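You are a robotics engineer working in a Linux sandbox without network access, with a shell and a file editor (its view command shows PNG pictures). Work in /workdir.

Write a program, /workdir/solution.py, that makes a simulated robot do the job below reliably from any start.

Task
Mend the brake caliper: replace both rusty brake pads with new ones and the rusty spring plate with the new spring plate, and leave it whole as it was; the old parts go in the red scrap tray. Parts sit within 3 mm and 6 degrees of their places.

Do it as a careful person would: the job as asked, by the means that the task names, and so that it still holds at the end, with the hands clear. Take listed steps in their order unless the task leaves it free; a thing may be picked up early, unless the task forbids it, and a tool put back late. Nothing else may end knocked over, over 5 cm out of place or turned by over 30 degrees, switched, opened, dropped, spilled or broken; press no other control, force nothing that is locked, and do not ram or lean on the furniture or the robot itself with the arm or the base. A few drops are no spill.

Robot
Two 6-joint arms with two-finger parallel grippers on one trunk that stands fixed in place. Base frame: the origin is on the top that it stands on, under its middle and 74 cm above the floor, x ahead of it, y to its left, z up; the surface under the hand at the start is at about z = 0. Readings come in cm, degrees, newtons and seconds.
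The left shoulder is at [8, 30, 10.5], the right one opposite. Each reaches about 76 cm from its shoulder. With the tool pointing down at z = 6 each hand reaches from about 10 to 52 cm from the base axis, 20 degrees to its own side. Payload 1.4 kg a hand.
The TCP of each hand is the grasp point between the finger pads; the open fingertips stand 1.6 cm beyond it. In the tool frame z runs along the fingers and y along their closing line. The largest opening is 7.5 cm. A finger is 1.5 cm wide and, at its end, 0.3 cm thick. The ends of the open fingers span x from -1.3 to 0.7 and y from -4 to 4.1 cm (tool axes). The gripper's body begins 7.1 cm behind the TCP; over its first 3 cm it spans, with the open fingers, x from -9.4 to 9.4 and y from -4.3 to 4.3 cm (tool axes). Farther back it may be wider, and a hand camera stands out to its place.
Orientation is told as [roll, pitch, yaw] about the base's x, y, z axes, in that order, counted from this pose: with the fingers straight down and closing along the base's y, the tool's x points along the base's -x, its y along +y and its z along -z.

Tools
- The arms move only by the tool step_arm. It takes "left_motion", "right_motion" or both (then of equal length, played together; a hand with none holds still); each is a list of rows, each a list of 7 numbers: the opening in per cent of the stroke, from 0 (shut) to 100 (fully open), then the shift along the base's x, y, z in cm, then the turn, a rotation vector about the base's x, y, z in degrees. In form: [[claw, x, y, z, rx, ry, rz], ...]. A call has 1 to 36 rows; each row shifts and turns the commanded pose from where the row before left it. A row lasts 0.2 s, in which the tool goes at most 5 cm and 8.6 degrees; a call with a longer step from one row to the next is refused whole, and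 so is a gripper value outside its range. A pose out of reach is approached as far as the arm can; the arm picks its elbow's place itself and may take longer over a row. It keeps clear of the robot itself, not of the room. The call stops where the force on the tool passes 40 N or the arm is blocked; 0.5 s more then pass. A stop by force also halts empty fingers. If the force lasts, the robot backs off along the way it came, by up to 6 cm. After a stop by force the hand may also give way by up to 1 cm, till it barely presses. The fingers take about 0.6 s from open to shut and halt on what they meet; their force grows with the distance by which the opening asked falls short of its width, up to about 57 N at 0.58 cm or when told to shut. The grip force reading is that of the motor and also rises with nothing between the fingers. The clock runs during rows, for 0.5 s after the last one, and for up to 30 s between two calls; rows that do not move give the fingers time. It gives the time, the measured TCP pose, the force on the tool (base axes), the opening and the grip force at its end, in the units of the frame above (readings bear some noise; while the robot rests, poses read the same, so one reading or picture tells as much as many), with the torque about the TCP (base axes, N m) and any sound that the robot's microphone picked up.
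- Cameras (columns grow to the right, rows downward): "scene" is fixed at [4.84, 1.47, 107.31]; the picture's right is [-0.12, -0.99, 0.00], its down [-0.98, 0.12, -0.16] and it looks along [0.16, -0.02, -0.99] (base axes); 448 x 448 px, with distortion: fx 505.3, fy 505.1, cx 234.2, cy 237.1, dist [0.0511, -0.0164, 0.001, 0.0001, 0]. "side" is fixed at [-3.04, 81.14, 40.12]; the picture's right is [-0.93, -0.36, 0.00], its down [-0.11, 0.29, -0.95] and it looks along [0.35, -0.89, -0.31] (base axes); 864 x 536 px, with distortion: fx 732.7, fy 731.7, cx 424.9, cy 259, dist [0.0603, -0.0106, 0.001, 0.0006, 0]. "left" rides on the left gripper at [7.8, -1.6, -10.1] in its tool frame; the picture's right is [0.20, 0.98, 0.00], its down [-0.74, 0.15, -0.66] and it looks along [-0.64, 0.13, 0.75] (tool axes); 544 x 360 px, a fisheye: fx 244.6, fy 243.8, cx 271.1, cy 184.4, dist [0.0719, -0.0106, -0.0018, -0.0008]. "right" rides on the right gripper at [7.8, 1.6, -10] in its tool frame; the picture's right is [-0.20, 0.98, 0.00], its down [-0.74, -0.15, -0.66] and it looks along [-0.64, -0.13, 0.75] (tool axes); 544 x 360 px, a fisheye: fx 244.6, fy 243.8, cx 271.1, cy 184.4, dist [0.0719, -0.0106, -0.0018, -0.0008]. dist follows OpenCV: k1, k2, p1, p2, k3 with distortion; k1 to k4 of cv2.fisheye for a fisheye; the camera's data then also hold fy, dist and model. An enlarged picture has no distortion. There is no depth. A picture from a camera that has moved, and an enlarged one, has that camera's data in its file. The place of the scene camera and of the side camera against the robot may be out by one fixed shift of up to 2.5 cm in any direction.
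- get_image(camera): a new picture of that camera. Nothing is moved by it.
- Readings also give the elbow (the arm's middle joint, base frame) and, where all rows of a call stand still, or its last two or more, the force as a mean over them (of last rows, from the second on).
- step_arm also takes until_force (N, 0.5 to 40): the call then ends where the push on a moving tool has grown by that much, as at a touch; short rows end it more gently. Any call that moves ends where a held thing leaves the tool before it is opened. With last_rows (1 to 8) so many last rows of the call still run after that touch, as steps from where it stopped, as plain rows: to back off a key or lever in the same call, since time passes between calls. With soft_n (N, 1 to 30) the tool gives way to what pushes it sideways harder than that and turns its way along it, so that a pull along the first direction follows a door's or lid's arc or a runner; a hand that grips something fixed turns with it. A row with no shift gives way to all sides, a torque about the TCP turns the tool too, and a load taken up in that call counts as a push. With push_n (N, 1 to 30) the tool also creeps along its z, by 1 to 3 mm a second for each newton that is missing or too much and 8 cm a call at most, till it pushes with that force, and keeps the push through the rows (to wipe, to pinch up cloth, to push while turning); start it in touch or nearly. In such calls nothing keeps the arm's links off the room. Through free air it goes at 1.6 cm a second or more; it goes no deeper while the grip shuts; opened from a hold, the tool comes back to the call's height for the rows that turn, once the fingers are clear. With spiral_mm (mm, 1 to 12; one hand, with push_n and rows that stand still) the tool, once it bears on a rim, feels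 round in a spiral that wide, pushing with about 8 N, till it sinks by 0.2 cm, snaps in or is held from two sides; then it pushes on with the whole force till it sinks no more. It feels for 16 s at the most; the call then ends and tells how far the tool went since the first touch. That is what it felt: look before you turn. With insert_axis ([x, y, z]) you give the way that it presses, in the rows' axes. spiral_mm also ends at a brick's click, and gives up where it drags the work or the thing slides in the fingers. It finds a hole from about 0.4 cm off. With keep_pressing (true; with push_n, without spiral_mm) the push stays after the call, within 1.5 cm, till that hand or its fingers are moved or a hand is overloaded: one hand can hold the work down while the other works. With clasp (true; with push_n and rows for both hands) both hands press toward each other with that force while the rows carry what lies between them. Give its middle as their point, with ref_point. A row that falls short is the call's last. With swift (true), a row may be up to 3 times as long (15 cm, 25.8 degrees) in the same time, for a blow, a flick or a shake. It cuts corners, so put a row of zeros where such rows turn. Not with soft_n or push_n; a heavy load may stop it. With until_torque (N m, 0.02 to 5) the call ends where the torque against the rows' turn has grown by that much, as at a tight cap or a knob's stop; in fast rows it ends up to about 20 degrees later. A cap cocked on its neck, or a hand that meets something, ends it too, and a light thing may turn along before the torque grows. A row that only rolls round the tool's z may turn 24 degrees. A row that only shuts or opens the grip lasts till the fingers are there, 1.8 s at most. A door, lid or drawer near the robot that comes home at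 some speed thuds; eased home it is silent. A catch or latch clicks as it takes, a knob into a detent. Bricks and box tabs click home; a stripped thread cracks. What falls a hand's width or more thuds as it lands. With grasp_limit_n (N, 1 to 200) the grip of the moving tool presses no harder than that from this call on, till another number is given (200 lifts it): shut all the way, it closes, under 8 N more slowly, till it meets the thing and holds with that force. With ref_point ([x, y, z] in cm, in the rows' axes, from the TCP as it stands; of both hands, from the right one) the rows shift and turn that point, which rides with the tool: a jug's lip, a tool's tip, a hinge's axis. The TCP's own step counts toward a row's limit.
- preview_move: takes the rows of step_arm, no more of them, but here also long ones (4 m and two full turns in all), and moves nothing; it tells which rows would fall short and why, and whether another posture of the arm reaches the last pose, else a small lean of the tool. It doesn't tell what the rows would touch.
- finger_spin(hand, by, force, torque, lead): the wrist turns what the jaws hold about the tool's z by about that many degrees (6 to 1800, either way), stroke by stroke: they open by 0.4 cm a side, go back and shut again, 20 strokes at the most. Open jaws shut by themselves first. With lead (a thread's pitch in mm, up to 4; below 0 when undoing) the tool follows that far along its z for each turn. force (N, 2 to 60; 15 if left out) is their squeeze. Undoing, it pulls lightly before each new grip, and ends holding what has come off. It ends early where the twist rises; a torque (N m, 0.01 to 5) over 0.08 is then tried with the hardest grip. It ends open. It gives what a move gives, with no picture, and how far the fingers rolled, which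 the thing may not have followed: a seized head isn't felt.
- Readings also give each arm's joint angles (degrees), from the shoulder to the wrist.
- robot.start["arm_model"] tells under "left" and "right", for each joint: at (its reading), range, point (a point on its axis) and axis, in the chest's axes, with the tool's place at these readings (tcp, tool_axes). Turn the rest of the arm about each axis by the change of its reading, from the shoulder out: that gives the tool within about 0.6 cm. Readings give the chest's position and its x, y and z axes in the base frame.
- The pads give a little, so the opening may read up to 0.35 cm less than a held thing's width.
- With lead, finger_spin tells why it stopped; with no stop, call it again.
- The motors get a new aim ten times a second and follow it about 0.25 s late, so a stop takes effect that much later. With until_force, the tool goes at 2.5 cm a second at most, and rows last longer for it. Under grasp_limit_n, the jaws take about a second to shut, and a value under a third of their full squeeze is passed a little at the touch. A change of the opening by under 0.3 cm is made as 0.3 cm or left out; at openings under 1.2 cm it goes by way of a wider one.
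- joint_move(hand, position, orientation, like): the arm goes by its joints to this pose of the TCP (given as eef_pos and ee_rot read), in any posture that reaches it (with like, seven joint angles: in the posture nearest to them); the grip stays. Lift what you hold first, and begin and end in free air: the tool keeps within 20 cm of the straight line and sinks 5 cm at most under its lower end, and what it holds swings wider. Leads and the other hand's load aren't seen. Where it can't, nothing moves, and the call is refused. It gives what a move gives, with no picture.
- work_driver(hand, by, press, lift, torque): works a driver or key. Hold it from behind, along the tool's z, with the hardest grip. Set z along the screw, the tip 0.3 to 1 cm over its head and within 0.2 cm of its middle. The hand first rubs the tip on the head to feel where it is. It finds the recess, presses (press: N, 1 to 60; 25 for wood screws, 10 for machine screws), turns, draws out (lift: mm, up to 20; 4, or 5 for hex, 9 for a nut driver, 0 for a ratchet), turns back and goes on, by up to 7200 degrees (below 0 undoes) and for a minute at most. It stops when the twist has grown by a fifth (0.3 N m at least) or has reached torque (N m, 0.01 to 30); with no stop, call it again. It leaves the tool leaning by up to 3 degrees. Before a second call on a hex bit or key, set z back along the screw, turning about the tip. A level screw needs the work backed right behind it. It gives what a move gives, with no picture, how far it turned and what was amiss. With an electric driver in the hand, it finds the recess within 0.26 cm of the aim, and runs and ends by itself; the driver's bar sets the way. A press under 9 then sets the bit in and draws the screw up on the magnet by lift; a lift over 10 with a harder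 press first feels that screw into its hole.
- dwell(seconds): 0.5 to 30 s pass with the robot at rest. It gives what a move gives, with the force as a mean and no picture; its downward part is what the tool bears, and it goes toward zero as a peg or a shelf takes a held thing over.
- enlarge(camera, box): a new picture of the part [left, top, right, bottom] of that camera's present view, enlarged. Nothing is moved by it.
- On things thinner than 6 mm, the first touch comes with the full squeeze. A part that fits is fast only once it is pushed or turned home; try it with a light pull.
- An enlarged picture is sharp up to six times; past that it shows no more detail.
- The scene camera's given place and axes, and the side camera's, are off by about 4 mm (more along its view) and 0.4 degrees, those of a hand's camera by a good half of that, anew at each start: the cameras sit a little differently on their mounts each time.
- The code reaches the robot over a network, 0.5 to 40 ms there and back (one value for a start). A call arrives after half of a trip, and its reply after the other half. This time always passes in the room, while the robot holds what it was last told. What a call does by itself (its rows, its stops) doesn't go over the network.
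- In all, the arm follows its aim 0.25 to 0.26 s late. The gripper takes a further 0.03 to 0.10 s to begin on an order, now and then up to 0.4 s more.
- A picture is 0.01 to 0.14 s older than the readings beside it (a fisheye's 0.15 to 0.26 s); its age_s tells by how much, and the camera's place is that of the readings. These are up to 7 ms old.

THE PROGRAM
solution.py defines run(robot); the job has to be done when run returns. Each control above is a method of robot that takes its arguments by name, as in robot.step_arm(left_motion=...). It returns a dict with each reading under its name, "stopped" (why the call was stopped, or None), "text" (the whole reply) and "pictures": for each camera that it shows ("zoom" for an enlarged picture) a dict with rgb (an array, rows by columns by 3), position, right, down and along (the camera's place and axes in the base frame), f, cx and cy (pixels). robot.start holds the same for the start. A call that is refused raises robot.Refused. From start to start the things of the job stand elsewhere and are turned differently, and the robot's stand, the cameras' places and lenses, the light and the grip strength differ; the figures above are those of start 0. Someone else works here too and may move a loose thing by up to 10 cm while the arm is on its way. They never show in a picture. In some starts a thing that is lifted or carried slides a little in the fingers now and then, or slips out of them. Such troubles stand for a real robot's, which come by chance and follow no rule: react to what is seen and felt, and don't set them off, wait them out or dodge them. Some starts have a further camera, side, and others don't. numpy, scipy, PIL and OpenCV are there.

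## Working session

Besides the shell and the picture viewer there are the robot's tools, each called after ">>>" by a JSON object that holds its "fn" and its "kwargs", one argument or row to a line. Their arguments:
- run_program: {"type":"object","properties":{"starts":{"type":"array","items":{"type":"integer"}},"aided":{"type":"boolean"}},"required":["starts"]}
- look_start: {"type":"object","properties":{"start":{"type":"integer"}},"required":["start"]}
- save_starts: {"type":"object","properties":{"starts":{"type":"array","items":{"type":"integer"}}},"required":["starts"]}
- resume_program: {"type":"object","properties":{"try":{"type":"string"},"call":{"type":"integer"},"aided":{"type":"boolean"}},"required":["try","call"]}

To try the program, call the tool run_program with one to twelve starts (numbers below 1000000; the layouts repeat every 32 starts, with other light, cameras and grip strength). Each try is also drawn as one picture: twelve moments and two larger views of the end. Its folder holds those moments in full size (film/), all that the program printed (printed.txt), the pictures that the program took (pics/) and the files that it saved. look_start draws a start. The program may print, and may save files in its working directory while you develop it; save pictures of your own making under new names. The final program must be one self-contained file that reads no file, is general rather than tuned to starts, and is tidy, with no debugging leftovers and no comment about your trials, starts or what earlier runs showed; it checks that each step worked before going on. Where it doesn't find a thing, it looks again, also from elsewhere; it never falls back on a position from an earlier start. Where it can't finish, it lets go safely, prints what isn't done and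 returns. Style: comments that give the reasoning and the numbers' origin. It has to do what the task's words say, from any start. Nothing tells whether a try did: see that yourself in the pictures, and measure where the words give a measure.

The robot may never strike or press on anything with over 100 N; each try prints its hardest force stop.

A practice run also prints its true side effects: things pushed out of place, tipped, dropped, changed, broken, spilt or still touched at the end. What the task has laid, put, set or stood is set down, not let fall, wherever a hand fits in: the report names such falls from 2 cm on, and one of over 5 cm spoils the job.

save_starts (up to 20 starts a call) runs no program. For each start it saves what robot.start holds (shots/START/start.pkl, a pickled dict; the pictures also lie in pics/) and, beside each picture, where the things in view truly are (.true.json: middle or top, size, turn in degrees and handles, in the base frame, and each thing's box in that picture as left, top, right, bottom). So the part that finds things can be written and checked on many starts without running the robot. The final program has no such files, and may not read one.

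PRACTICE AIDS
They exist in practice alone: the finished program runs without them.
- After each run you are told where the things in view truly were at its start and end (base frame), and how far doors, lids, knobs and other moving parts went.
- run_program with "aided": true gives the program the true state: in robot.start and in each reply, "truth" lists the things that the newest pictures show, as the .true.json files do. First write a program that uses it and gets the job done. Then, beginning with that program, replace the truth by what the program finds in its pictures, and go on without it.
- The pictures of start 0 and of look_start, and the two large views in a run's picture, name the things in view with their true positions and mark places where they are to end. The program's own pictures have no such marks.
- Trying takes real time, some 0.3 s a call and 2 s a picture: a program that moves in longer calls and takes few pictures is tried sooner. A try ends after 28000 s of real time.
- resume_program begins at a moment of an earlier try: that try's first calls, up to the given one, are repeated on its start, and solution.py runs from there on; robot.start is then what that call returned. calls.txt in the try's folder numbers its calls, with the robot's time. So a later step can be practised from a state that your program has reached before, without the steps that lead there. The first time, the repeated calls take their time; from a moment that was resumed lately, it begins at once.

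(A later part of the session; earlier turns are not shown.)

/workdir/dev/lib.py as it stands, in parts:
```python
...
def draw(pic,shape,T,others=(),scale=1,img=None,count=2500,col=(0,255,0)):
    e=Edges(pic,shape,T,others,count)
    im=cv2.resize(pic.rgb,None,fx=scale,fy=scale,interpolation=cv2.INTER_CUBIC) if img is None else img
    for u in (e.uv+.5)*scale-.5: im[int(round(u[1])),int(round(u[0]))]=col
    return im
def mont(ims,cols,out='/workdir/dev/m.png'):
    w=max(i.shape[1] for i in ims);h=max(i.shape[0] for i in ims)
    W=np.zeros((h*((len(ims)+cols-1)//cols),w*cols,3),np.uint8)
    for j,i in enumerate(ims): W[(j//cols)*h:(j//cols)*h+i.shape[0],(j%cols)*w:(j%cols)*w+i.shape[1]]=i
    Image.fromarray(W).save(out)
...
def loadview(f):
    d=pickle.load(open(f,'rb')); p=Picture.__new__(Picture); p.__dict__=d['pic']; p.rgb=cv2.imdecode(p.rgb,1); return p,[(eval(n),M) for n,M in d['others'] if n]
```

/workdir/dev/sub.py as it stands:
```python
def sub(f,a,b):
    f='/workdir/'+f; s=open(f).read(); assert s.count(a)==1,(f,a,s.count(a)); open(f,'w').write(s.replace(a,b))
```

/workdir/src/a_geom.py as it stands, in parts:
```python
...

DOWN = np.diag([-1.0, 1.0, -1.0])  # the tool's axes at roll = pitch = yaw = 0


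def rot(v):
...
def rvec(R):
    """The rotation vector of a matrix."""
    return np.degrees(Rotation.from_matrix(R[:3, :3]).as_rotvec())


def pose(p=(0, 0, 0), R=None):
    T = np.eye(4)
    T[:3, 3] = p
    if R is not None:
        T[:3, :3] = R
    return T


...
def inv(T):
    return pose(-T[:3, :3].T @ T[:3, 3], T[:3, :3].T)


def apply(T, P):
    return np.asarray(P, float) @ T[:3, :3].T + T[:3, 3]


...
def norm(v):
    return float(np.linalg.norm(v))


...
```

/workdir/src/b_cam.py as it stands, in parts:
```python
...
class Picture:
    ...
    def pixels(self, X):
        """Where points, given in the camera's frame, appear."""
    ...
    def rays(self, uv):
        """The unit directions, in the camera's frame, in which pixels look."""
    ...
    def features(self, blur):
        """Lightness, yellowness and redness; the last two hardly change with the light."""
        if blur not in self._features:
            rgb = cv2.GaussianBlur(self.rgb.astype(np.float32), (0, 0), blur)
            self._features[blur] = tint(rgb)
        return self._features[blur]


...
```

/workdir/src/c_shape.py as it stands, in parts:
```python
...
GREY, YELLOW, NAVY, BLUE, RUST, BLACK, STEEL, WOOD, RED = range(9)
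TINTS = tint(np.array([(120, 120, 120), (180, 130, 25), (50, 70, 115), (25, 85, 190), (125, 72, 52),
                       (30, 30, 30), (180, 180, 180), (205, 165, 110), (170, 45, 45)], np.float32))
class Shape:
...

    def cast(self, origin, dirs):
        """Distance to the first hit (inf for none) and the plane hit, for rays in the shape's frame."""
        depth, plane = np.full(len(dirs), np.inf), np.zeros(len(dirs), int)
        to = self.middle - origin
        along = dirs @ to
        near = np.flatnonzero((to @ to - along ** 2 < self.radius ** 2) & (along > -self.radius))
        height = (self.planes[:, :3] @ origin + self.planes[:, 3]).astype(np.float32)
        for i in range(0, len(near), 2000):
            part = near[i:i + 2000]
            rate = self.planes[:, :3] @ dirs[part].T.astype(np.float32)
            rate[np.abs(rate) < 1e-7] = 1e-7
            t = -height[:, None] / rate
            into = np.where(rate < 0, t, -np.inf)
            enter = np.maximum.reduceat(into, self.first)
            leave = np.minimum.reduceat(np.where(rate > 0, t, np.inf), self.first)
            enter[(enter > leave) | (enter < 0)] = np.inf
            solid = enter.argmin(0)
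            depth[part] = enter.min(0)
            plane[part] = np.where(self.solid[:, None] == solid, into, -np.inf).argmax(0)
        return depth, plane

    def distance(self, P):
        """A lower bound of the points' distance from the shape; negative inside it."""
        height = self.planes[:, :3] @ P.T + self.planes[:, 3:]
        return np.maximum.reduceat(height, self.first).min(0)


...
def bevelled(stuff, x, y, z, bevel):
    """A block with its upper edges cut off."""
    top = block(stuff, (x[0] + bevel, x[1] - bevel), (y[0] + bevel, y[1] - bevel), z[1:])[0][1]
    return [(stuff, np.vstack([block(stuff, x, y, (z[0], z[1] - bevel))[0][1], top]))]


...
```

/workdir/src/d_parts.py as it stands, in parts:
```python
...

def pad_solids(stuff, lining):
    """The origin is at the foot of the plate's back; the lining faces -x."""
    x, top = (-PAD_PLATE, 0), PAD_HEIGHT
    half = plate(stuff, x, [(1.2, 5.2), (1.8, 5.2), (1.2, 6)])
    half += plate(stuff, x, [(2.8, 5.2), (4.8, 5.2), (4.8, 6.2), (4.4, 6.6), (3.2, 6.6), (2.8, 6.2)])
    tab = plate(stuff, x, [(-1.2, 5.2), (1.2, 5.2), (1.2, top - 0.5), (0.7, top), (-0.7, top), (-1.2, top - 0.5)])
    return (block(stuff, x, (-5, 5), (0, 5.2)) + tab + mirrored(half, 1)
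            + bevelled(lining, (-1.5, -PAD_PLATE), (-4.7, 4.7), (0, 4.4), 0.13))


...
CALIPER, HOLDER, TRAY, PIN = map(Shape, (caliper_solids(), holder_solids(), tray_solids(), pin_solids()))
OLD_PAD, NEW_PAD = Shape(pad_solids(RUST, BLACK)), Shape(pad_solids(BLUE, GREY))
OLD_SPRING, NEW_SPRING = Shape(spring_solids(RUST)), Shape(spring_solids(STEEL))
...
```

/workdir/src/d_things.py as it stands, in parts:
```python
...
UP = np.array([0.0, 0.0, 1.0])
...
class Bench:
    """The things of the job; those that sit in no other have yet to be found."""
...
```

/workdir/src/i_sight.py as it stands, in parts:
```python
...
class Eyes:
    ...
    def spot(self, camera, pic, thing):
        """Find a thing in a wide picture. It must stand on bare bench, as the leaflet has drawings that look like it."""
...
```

View /workdir/dev/m.png

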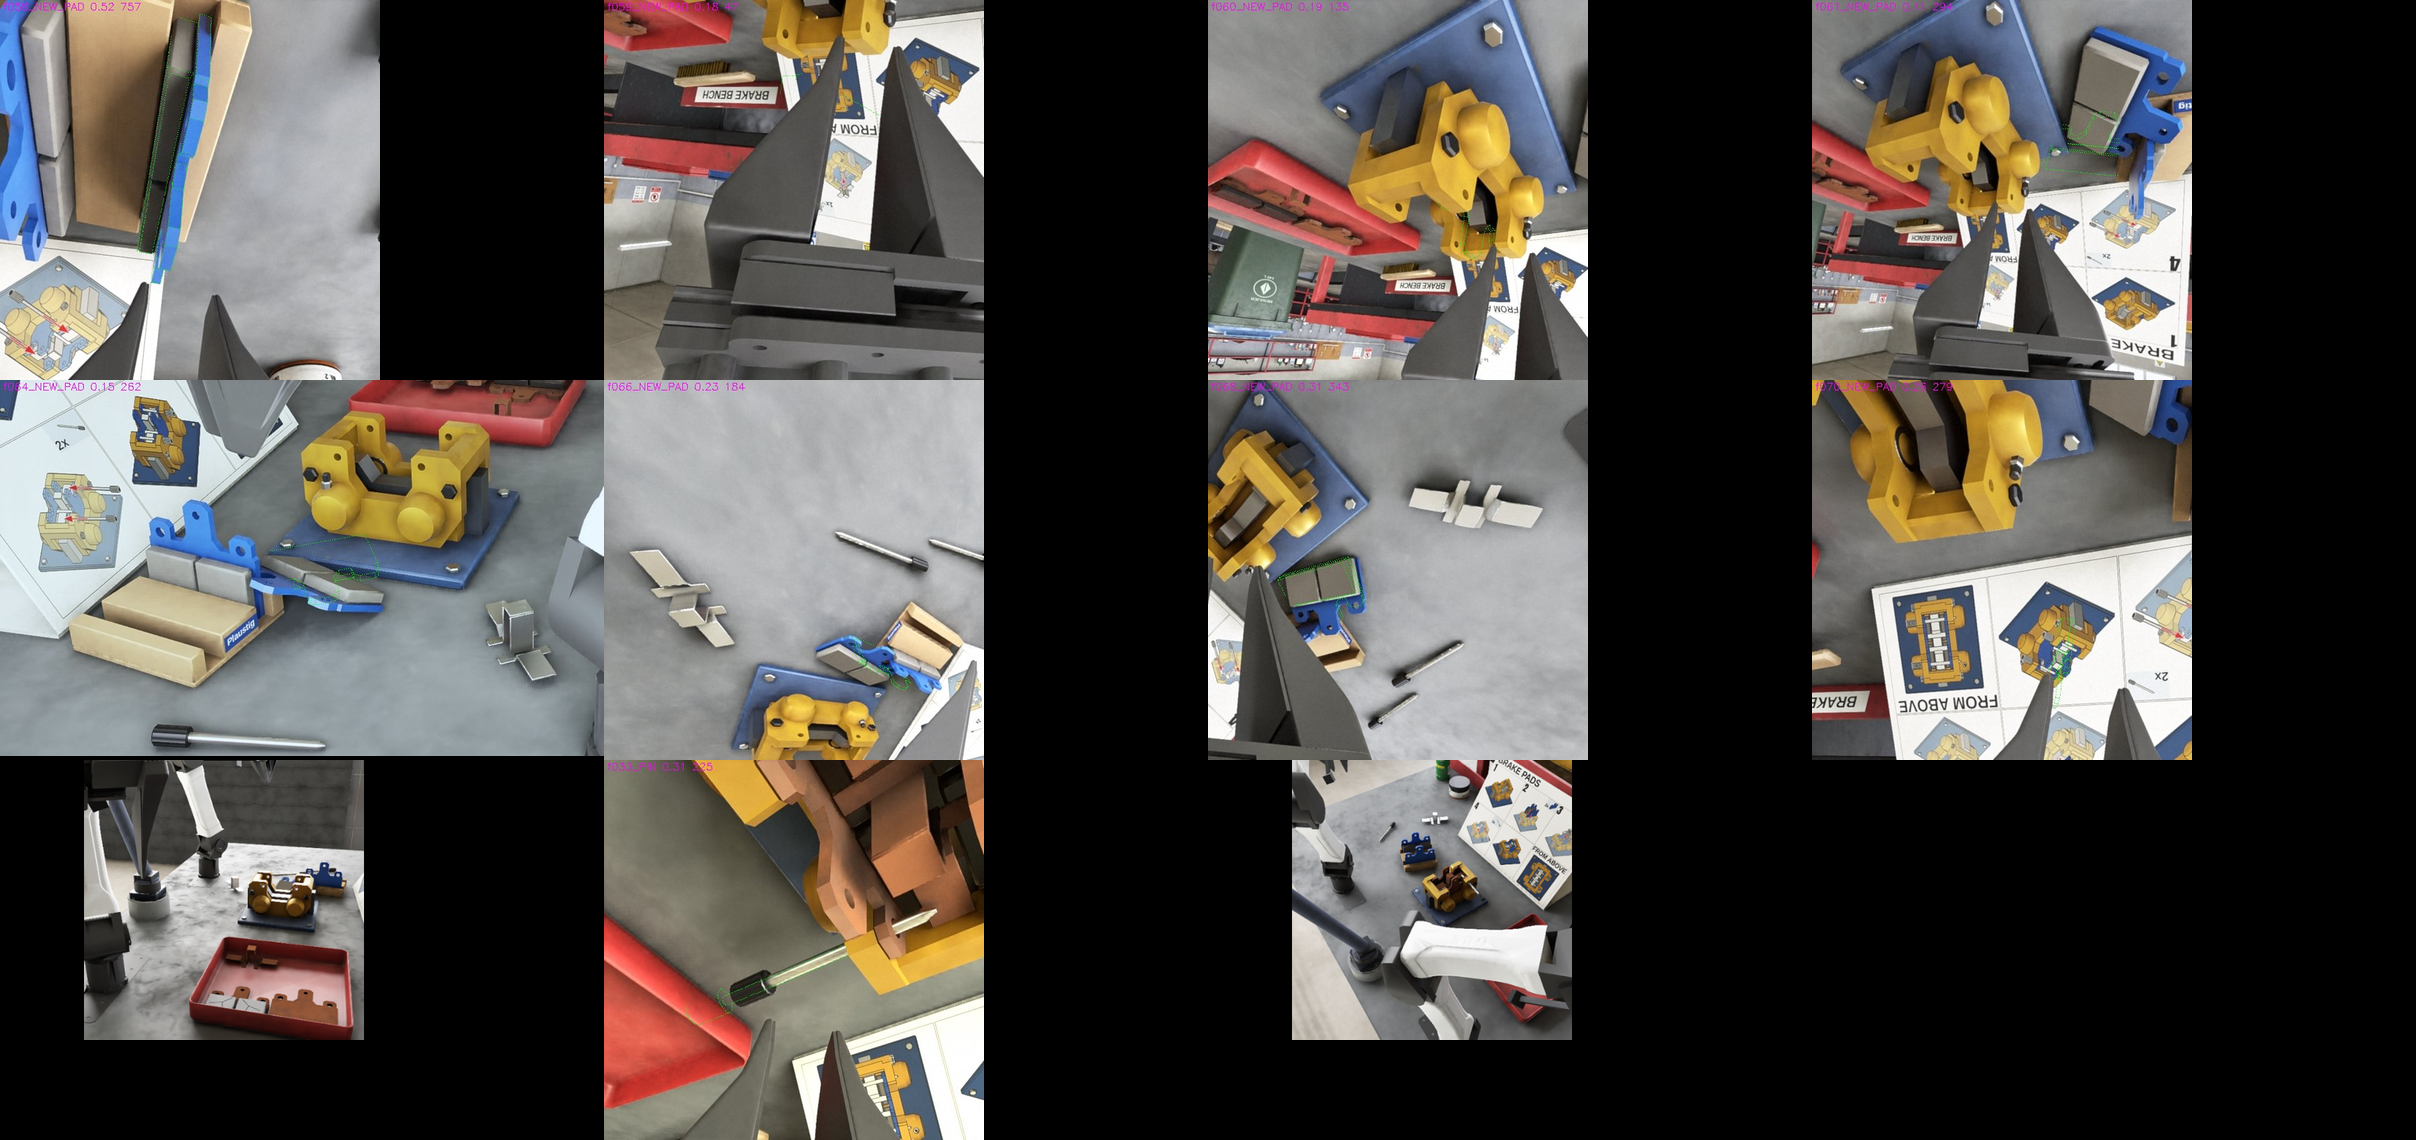

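```bash
cd /workdir && python3 - <<'E'
exec(open('dev/sub.py').read())
sub('src/c_shape.py','''    def cast(self, origin, dirs):''','''    def skin(self, count):
        """Points strewn evenly over the outer faces, with their normals and materials."""
        faces = [(points[simplex], plane[:3], stuff) for stuff, points in self.solids for hull in [ConvexHull(points)]
                 for simplex, plane in zip(hull.simplices, hull.equations)]
        corners, normals, stuff = map(np.array, zip(*faces))
        area = np.cumsum(np.linalg.norm(np.cross(corners[:, 1] - corners[:, 0], corners[:, 2] - corners[:, 0]), axis=1))
        k = np.searchsorted(area, (np.arange(count) + 0.5) * area[-1] / count)
        P = np.einsum("nc,ncx->nx", CHANCE.dirichlet((1, 1, 1), count), corners[k])
        outer = self.distance(P + 0.05 * normals[k]) > 0
        return P[outer], normals[k][outer], stuff[k][outer]

    def cast(self, origin, dirs):''')
sub('src/a_geom.py','''# the tool's axes at roll = pitch = yaw = 0
''','''# the tool's axes at roll = pitch = yaw = 0
CHANCE = np.random.default_rng(0)
''')
sub('src/d_parts.py','''def pad_solids(stuff, lining):''','''def pad_solids(stuff):''')
sub('src/d_parts.py','bevelled(lining,','bevelled(GREY,')
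sub('src/d_parts.py','Shape(pad_solids(RUST, BLACK)), Shape(pad_solids(BLUE, GREY))','Shape(pad_solids(RUST)), Shape(pad_solids(BLUE))')
E
cat > src/i_hunt.py <<'E'
# ---------------------------------------------------------------------------
# Searching several pictures at once, for a part that may lie anyhow
# ---------------------------------------------------------------------------

def grown(mask, radius):
    return cv2.dilate(mask.astype(np.uint8), np.ones((2 * int(radius) + 1,) * 2, np.uint8)) > 0


class Clues:
    """What each pixel of a picture says, from -1 to 1, for a material being there that the known things do not explain."""

    def __init__(self, pic, known, spot):
        self.pic, self.known, self.scale = pic, known, pic.f[0] / norm(spot - pic.T[:3, 3])
        uv = np.stack(np.meshgrid(np.arange(pic.w), np.arange(pic.h)), -1)
        rays, (h, w) = pic.rays(uv[::2, ::2]), uv.shape[:2]
        depth, stuff, _ = cast([(shape, inv(pic.T) @ T) for shape, T in known], rays.reshape(-1, 3))
        depth, stuff, steep = (a.reshape(rays.shape[:2]).repeat(2, 0).repeat(2, 1)[:h, :w]
                               for a in (depth, stuff, -rays @ pic.T[2, :3]))
        bench, inside = np.isinf(depth), pic.inside(uv) & (steep > 0.3)
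        self.depth = np.minimum(depth, pic.T[2, 3] / np.maximum(steep, 0.3)) * inside
        image = pic.features(max(0.7, 0.03 * self.scale))
        look = image - np.median(image[bench & inside & (steep >= np.median(steep[inside]))], axis=0)
        light, hue = look[..., 0], look[..., 1:]
        # How far each pixel's hue is from each material's, in shade or in light; and from those expected near it.
        own = TINTS[:, 1:]
        strength = np.clip(hue @ own.T / ((own ** 2).sum(1) + 1e-6), 0.55, 1.3)
        off = np.linalg.norm(hue[:, :, None] - strength[..., None] * own, axis=-1).transpose(2, 0, 1)
        near = np.array([grown(stuff == k, 1 + 0.25 * self.scale) for k in range(len(TINTS))])
        self.says = np.clip((np.where(near, off, 0.3).min(0) - off) / 0.12, -1, 1).astype(np.float32)
        # Steel has the bench's hue, but stands out from it in small bright and dark patches.
        size = 2 * int(1.5 * self.scale) + 1
        even = cv2.medianBlur(np.clip(128 + 60 * light, 0, 255).astype(np.uint8), size) / 60 - 128 / 60
        stands_out = np.clip(np.abs(light - even) / 0.1 - 1, -0.7, 1)
        self.says[STEEL] = np.minimum(self.says[STEEL] + stands_out * ~grown(~bench, 0.25 * self.scale), 1)
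        self.says[BLACK] = np.minimum(np.clip((-light - 0.5) / 0.25, -1, 1), ~near[BLACK])
        self.says = np.clip(self.says, -1, 1) * inside

    def maps(self, blur):
        return np.array([cv2.GaussianBlur(says, (0, 0), blur * self.scale) for says in self.says])

    def weigh(self, maps, skin, R, p):
        """For many poses at once: what the pixels say that a part's faces would cover."""
        (P, normals, stuff), pic = skin, self.pic
        R, p = (pic.T[:3, :3].T @ R).astype(np.float32), apply(inv(pic.T), p).astype(np.float32)
        X, normals = P @ R.transpose(0, 2, 1) + p[:, None], normals @ R.transpose(0, 2, 1)
        far = np.linalg.norm(X, axis=-1)
        u, v = np.clip(np.round(pic.pixels(X)), 0, (pic.w - 1, pic.h - 1)).astype(int).transpose(2, 0, 1)
        facing = np.maximum(-(normals * X).sum(-1) / far, 0)
        return (facing * (far < self.depth[v, u] + 0.3) * maps[stuff, v, u]).mean(1)

    def guesses(self, skin, R):
        """Places for a part at each turn R: one of its points on a pixel of its material, not far off the surface there."""
        P, _, stuff = skin
        k, found = CHANCE.integers(len(P), size=len(R)), np.full((len(R), 3), np.inf)
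        for material in set(stuff):
            (v, u), chosen = np.nonzero(self.says[material] > 0.6), stuff[k] == material
            if len(u):
                i = CHANCE.integers(len(u), size=chosen.sum())
                far = self.depth[v[i], u[i]] - CHANCE.exponential(2.0, len(i))
                found[chosen] = apply(self.pic.T, self.pic.rays(np.c_[u[i], v[i]]) * far[:, None])
        return found - (R @ P[k, :, None])[..., 0]


def hunt(looks, thing, likely):
    """Poses of a part that suit all the pictures, the best first; 'likely' tells at which places it may be.

    Many guesses are shaken at random, ever more finely, and the worse ones dropped as they go.
    """
    P, normals, stuff = thing.shape.skin(260)
    skin, count = ((P - thing.shape.middle).astype(np.float32), normals.astype(np.float32), stuff), 12000
    R = Rotation.random(len(looks) * count, random_state=1).as_matrix()
    level = Rotation.from_rotvec(np.outer(CHANCE.uniform(0, 2 * np.pi, len(R[::2])), UP)).as_matrix()
    R[::2] = level @ np.array(thing.rests)[CHANCE.integers(len(thing.rests), size=len(level)), :3, :3]
    p = np.vstack([look.guesses(skin, part) for look, part in zip(looks, np.split(R, len(looks)))])
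    keep = np.flatnonzero(np.isfinite(p).all(1))
    keep = CHANCE.permutation(keep[likely(p[keep])])[:8000]
    R, p = R[keep], p[keep]
    for blur, survivors, shakes in [(0.5, 500, 12), (0.3, 150, 25), (0.15, 50, 40), (0.07, 20, 50)] if len(p) else []:
        maps = [look.maps(blur) for look in looks]

        def weigh(R, p):
            sunk = np.maximum(-(R[:, 2] @ skin[0].T + p[:, 2:]).min(1) - 0.2, 0)  # into the bench
            return np.mean([look.weigh(m, skin, R, p) for look, m in zip(looks, maps)], 0) - 0.05 * sunk

        score = weigh(R, p)
        keep = unlike(np.argsort(-score), R, p, 1.5 if survivors < 200 else 0.8, survivors)
        R, p, score = R[keep], p[keep], score[keep]
        for _ in range(shakes):
            step = CHANCE.normal(size=(2, len(p), 3)) * CHANCE.exponential(blur, (2, len(p), 1))
            R2, p2 = Rotation.from_rotvec(step[0] / 3).as_matrix() @ R, p + step[1]
            new = weigh(R2, p2)
            better = new > score
            R[better], p[better], score[better] = R2[better], p2[better], new[better]
    if not len(p):
        return []
    return [(pose(p[k], R[k]) @ pose(-thing.shape.middle), score[k]) for k in unlike(np.argsort(-score), R, p, 1.5, 8)]


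def unlike(order, R, p, apart, count):
    """The first poses in that order that lie apart from all before them; a turn counts at a radius of 3 cm."""
    marks, kept = np.c_[p, 2 * R.reshape(-1, 9)], []
    for k in order:
        if not kept or np.linalg.norm(marks[kept] - marks[k], axis=1).min() > apart:
            kept.append(k)
            if len(kept) == count:
                break
    return kept


E
cat > dev/t12.py <<'E'
exec(open('/workdir/dev/lib.py').read())
b=Bench()
def go(files,thing,spot,r):
    t=time.time(); looks=[Clues(*loadview(f),np.array(spot)) for f in files]; t1=time.time()
    H=hunt(looks,thing,lambda p:np.linalg.norm(p[:,:2]-spot[:2],axis=1)<r); print('%.0fs %.0fs'%(t1-t,time.time()-t1))
    for T,s in H[:4]: print(apply(T,thing.shape.middle),rvec(T),'%.3f'%s)
    ims=[]
    for l in looks:
        ms=sorted(set(thing.shape.material)); e=np.zeros_like(l.pic.rgb)
        e[...,1]=np.clip(l.says[ms[-1]],0,1)*255; e[...,2]=np.clip(l.says[ms[0]],0,1)*255; e[...,0]=np.clip(-l.says[ms[-1]],0,1)*70
        ims+=[draw(l.pic,thing.shape,inv(l.pic.T)@H[0][0],[(s,inv(l.pic.T)@M) for s,M in l.known]),e]
    return ims
if __name__=='__main__':
    ims=go(['runs/026_start158/f0%d_view.pkl'%k for k in(67,71,73)],b.pads[0],(33.6,10.6,0),25)
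    ims+=go(['runs/026_start158/f0%d_view.pkl'%k for k in(67,71,73)][:0]+['runs/025_start124/f029_PIN.pkl','runs/025_start124/f024_PIN.pkl'],b.pins[0],(28.7,-3.7,0),25)
    mont([cv2.resize(i,None,fx=.7,fy=.7) for i in ims],6)
E
python3 dev/t12.py
```

```text
0s 1s
[33.53 21.54  2.3 ] [-47.94  59.68  53.64] 0.070
[33.93 25.74  2.06] [ 46.34  75.68 -69.48] 0.036
[32.49 22.58  4.22] [  94.1  -132.48  -51.15] 0.030
[33.82 22.31  4.64] [  99.14 -102.69  -66.43] 0.012
0s 1s
[32.41 -1.39  1.2 ] [  50.61  -79.92 -103.67] 0.171
[32.29 -1.54  1.15] [  32.49  -36.03 -116.29] 0.168
[31.26 -1.73  2.22] [-81.98 -75.    17.72] 0.167
[31.31 -1.56  2.35] [  0.15 -32.35  60.81] 0.167
```

View /workdir/dev/m.png

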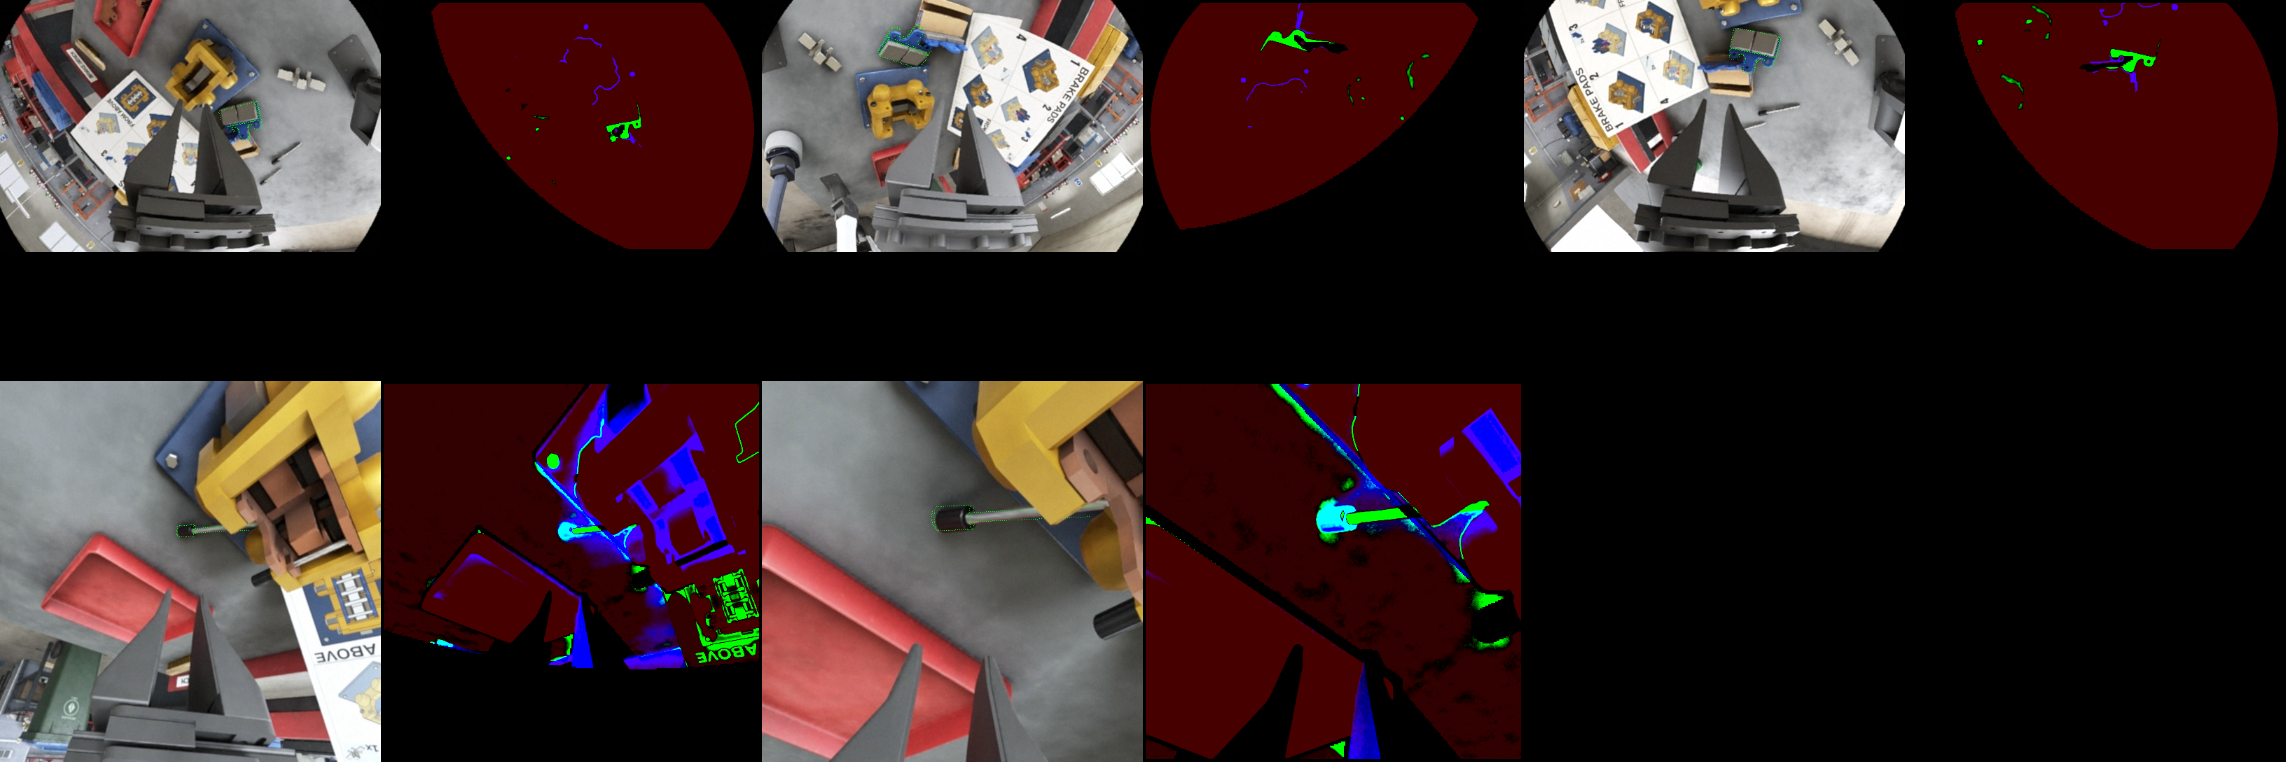

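```bash
cd /workdir && wc -l src/*.py && cat src/a_geom.py src/b_cam.py src/c_shape.py
```

```text
   96 src/a_geom.py
  110 src/b_cam.py
  113 src/c_shape.py
   93 src/d_parts.py
   95 src/d_things.py
  149 src/e_track.py
   66 src/f_chain.py
  215 src/g_arm.py
  160 src/h_plan.py
   76 src/i_find.py
  109 src/i_hunt.py
  175 src/i_sight.py
  131 src/j_hand.py
  332 src/k_job.py
 1920 total
import collections
import contextlib
import copy
import itertools

import cv2
import numpy as np
from scipy import ndimage
from scipy.spatial import ConvexHull
from scipy.spatial.distance import cdist
from scipy.spatial.transform import Rotation


# ---------------------------------------------------------------------------
# Poses (4 x 4 matrices; cm and degrees)
# ---------------------------------------------------------------------------

DOWN = np.diag([-1.0, 1.0, -1.0])  # the tool's axes at roll = pitch = yaw = 0
CHANCE = np.random.default_rng(0)


def rot(v):
    """The matrix of a rotation vector."""
    return cv2.Rodrigues(np.radians(np.asarray(v, float)))[0]


def rvec(R):
    """The rotation vector of a matrix."""
    return np.degrees(Rotation.from_matrix(R[:3, :3]).as_rotvec())


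def pose(p=(0, 0, 0), R=None):
    T = np.eye(4)
    T[:3, 3] = p
    if R is not None:
        T[:3, :3] = R
    return T


def move(x=0.0, y=0.0, z=0.0):
    return pose((x, y, z))


def turn(x=0.0, y=0.0, z=0.0):
    return pose(R=rot((x, y, z)))


def flat(x, y, yaw, z=0.0):
    return pose((x, y, z), rot((0, 0, yaw)))


def inv(T):
    return pose(-T[:3, :3].T @ T[:3, 3], T[:3, :3].T)


def apply(T, P):
    return np.asarray(P, float) @ T[:3, :3].T + T[:3, 3]


def yaw_of(T):
    return np.degrees(np.arctan2(T[1, 0] - T[0, 1], T[0, 0] + T[1, 1]))


def norm(v):
    return float(np.linalg.norm(v))


def unit(v):
    v = np.asarray(v, float)
    return v / (np.linalg.norm(v, axis=-1, keepdims=True) + 1e-12)


def square(M):
    """The rotation nearest to a matrix of rounded axes."""
    u, _, v = np.linalg.svd(np.asarray(M, float))
    return u @ v


def gap(A, B):
    """Shift and turn (in the frame that both are given in) from pose A to pose B."""
    return np.r_[B[:3, 3] - A[:3, 3], rvec(B[:3, :3] @ A[:3, :3].T)]


def nudge(T, d):
    """Pose T after the shift and turn d, the inverse of gap."""
    return pose(T[:3, 3] + d[:3], rot(d[3:]) @ T[:3, :3])


def twist(d):
    return pose(d[:3], rot(d[3:]))


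def tilt_of(T):
    return np.degrees(np.arccos(np.clip(T[2, 2], -1, 1)))


# ---------------------------------------------------------------------------
# Pictures
# ---------------------------------------------------------------------------

class Picture:
    """A picture with its lens model; T is the camera's pose (x right, y down, z along)."""

    def __init__(self, data):
        self.rgb = np.ascontiguousarray(data["rgb"][..., :3])
        self.h, self.w = self.rgb.shape[:2]
        self.T = pose(data["position"], square(np.array([data["right"], data["down"], data["along"]]).T))
        self.f = np.array([data["f"], data.get("fy", data["f"])], float)
        self.c = np.array([data["cx"], data["cy"]], float)
        self.model = data.get("model")
        self.k = np.array(data.get("dist", [0] * 5), float)
        self._features = {}

    def _fisheye(self, t):
        t2, k = np.minimum(t * t, 2.5), self.k
        return 1 + t2 * (k[0] + t2 * (k[1] + t2 * (k[2] + t2 * k[3])))

    def pixels(self, X):
        """Where points, given in the camera's frame, appear."""
        if self.model == "fisheye":
            r = np.hypot(X[..., 0], X[..., 1]) + 1e-9
            t = np.arctan2(r, X[..., 2])
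            return X[..., :2] * (t * self._fisheye(t) / r)[..., None] * self.f + self.c
        u = X[..., :2] / np.maximum(X[..., 2:], 1e-3)
        if self.model:
            k, x, y = self.k, u[..., :1], u[..., 1:]
            r2 = np.minimum(x * x + y * y, 1.5)
            skew = np.concatenate([2 * k[2] * x * y + k[3] * (r2 + 2 * x * x),
                                   k[2] * (r2 + 2 * y * y) + 2 * k[3] * x * y], -1)
            u = u * (1 + r2 * (k[0] + r2 * (k[1] + r2 * k[4]))) + np.clip(skew, -0.02, 0.02)
        return u * self.f + self.c

    def project(self, P):
        return self.pixels(apply(inv(self.T), P))

    def rays(self, uv):
        """The unit directions, in the camera's frame, in which pixels look."""
        d = (np.asarray(uv, float) - self.c) / self.f
        if self.model == "fisheye":
            r = np.linalg.norm(d, axis=-1, keepdims=True) + 1e-9
            t = r
            for _ in range(7):
                t = r / self._fisheye(t)
            return np.concatenate([d / r * np.sin(t), np.cos(t)], -1)
        u, one = d, np.ones_like(d[..., :1])
        for _ in range(5 if self.model else 0):
            u = u + d - (self.pixels(np.concatenate([u, one], -1)) - self.c) / self.f
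        return unit(np.concatenate([u, one], -1))

    def on_level(self, uv, z):
        """Where the pixels' rays meet the level plane at height z."""
        d = self.rays(uv) @ self.T[:3, :3].T
        return self.T[:3, 3] + d * (z - self.T[2, 3]) / np.minimum(d[..., 2:], -1e-3)

    def inside(self, uv, border=3):
        ok = (uv[..., 0] > border) & (uv[..., 0] < self.w - 1 - border)
        ok &= (uv[..., 1] > border) & (uv[..., 1] < self.h - 1 - border)
        if self.model == "fisheye":  # the image circle ends just inside the picture's width
            ok &= np.linalg.norm(uv - self.c, axis=-1) < 0.48 * self.w
        return ok

    def features(self, blur):
        """Lightness, yellowness and redness; the last two hardly change with the light."""
        if blur not in self._features:
            rgb = cv2.GaussianBlur(self.rgb.astype(np.float32), (0, 0), blur)
            self._features[blur] = tint(rgb)
        return self._features[blur]


def tint(rgb):
    r, g, b = rgb[..., 0], rgb[..., 1], rgb[..., 2]
    mean = (r + g + b) / 3 + 20  # the 20 keeps the grain of dark parts down
    return np.stack([np.log(mean), (0.5 * (r + g) - b) / mean, (r - g) / mean], -1).astype(np.float32)


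def sample(image, uv):
    """Bilinear lookup at an array (n, m, 2) of pixels."""
    uv = np.asarray(uv, np.float32)
    return cv2.remap(image, uv[..., 0], uv[..., 1], cv2.INTER_LINEAR, borderMode=cv2.BORDER_REPLICATE)


def shoot(robot, camera, lens, T, points):
    """A new picture from a camera at pose T; given points, only the part of it around them, enlarged."""
    if points is None:
        return Picture(robot.get_image(camera=camera)["pictures"][camera])
    uv, size = lens.pixels(apply(inv(T), points)), np.array([lens.w, lens.h])
    low, high = np.clip(uv.min(0), 0, size), np.clip(uv.max(0), 0, size)
    side = np.clip((high - low).max() + 20, 100, 300)  # beyond six times, enlarging shows no more
    corner = np.clip((low + high - side) / 2, 0, size - side)
    box = [int(v) for v in (*corner, *(corner + side))]
    return Picture(robot.enlarge(camera=camera, box=box)["pictures"]["zoom"])


class Stand:
    """A camera that is fixed in the room; shift is by how much its place is off, once that is known."""

    def __init__(self, robot, name):
        self.robot, self.name, self.lens = robot, name, Picture(robot.start["pictures"][name])
        self.shift, self.aligned = np.eye(4), False

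    def picture(self, points=None):
        pic = shoot(self.robot, self.name, self.lens, self.shift @ self.lens.T, points)
        pic.T = self.shift @ pic.T
        return pic


# ---------------------------------------------------------------------------
# Shapes: unions of convex solids
# ---------------------------------------------------------------------------

# The materials and their typical colours; GREY is the bench and the robot.
GREY, YELLOW, NAVY, BLUE, RUST, BLACK, STEEL, WOOD, RED = range(9)
TINTS = tint(np.array([(120, 120, 120), (180, 130, 25), (50, 70, 115), (25, 85, 190), (125, 72, 52),
                       (30, 30, 30), (180, 180, 180), (205, 165, 110), (170, 45, 45)], np.float32))


class Shape:
    def __init__(self, solids):
        self.solids = solids
        planes, first, ends, sides, material, corners = [], [], [], [], [], []
        for stuff, points in solids:
            hull = ConvexHull(points)
            eq = hull.equations
            same = (np.abs(eq[:, None] - eq[None]).max(-1) < 1e-5).argmax(1)
            kept, face = np.unique(same, return_inverse=True)
            for i, simplex in enumerate(hull.simplices):
                for k, j in enumerate(hull.neighbors[i]):
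                    if i < j and face[i] != face[j]:
                        ends.append(np.delete(simplex, k) + len(corners))
                        sides.append((face[i] + len(planes), face[j] + len(planes)))
            first.append(len(planes))
            planes.extend(eq[kept])
            material.extend([stuff] * len(kept))
            corners.extend(points)
        self.planes, self.first = np.array(planes, np.float32), np.array(first)
        self.ends, self.sides = np.array(ends, int).reshape(-1, 2), np.array(sides, int).reshape(-1, 2)
        self.material, self.corners = np.array(material), np.array(corners, float)
        self.solid = np.repeat(np.arange(len(first)), np.diff(np.r_[first, len(planes)]))
        self.low, self.high = self.corners.min(0), self.corners.max(0)
        self.middle = (self.low + self.high) / 2
        self.radius = np.linalg.norm(self.corners - self.middle, axis=1).max()

    def outline(self, spacing):
        """Points along all edges, one to a cube of that size; they stand for the shape in clearance tests."""
        a, b = self.corners[self.ends[:, 0]], self.corners[self.ends[:, 1]]
        lines = [np.linspace(p, q, int(2 * norm(q - p) / spacing) + 2) for p, q in zip(a, b)]
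        P = np.vstack([self.corners, *lines])
        return P[np.unique(np.floor(P / spacing), axis=0, return_index=True)[1]]

    def skin(self, count):
        """Points strewn evenly over the outer faces, with their normals and materials."""
        faces = [(points[simplex], plane[:3], stuff) for stuff, points in self.solids for hull in [ConvexHull(points)]
                 for simplex, plane in zip(hull.simplices, hull.equations)]
        corners, normals, stuff = map(np.array, zip(*faces))
        area = np.cumsum(np.linalg.norm(np.cross(corners[:, 1] - corners[:, 0], corners[:, 2] - corners[:, 0]), axis=1))
        k = np.searchsorted(area, (np.arange(count) + 0.5) * area[-1] / count)
        P = np.einsum("nc,ncx->nx", CHANCE.dirichlet((1, 1, 1), count), corners[k])
        outer = self.distance(P + 0.05 * normals[k]) > 0
        return P[outer], normals[k][outer], stuff[k][outer]

    def cast(self, origin, dirs):
        """Distance to the first hit (inf for none) and the plane hit, for rays in the shape's frame."""
        depth, plane = np.full(len(dirs), np.inf), np.zeros(len(dirs), int)
        to = self.middle - origin
        along = dirs @ to
        near = np.flatnonzero((to @ to - along ** 2 < self.radius ** 2) & (along > -self.radius))
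        height = (self.planes[:, :3] @ origin + self.planes[:, 3]).astype(np.float32)
        for i in range(0, len(near), 2000):
            part = near[i:i + 2000]
            rate = self.planes[:, :3] @ dirs[part].T.astype(np.float32)
            rate[np.abs(rate) < 1e-7] = 1e-7
            t = -height[:, None] / rate
            into = np.where(rate < 0, t, -np.inf)
            enter = np.maximum.reduceat(into, self.first)
            leave = np.minimum.reduceat(np.where(rate > 0, t, np.inf), self.first)
            enter[(enter > leave) | (enter < 0)] = np.inf
            solid = enter.argmin(0)
            depth[part] = enter.min(0)
            plane[part] = np.where(self.solid[:, None] == solid, into, -np.inf).argmax(0)
        return depth, plane

    def distance(self, P):
        """A lower bound of the points' distance from the shape; negative inside it."""
        height = self.planes[:, :3] @ P.T + self.planes[:, 3:]
        return np.maximum.reduceat(height, self.first).min(0)


def block(stuff, x, y, z):
    return [(stuff, np.array([(a, b, c) for a in x for b in y for c in z], float))]


def plate(stuff, x, profile):
    """A convex profile of (y, z) points, drawn out along x."""
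    return [(stuff, np.array([(a, b, c) for a in x for b, c in profile], float))]


def bevelled(stuff, x, y, z, bevel):
    """A block with its upper edges cut off."""
    top = block(stuff, (x[0] + bevel, x[1] - bevel), (y[0] + bevel, y[1] - bevel), z[1:])[0][1]
    return [(stuff, np.vstack([block(stuff, x, y, (z[0], z[1] - bevel))[0][1], top]))]


def turned(stuff, rings, y, z, n=20):
    """A body of revolution about a line along x; rings are (x, radius)."""
    a = np.arange(n) * 2 * np.pi / n
    return [(stuff, np.vstack([np.c_[np.full(n, x), y + r * np.cos(a), z + r * np.sin(a)] for x, r in rings]))]


def mirrored(solids, *axes):
    for axis in axes:
        flip = np.where(np.arange(3) == axis, -1, 1)
        solids = solids + [(stuff, points * flip) for stuff, points in solids]
    return solids


def placed(solids, T):
    return [(stuff, apply(T, points)) for stuff, points in solids]
```

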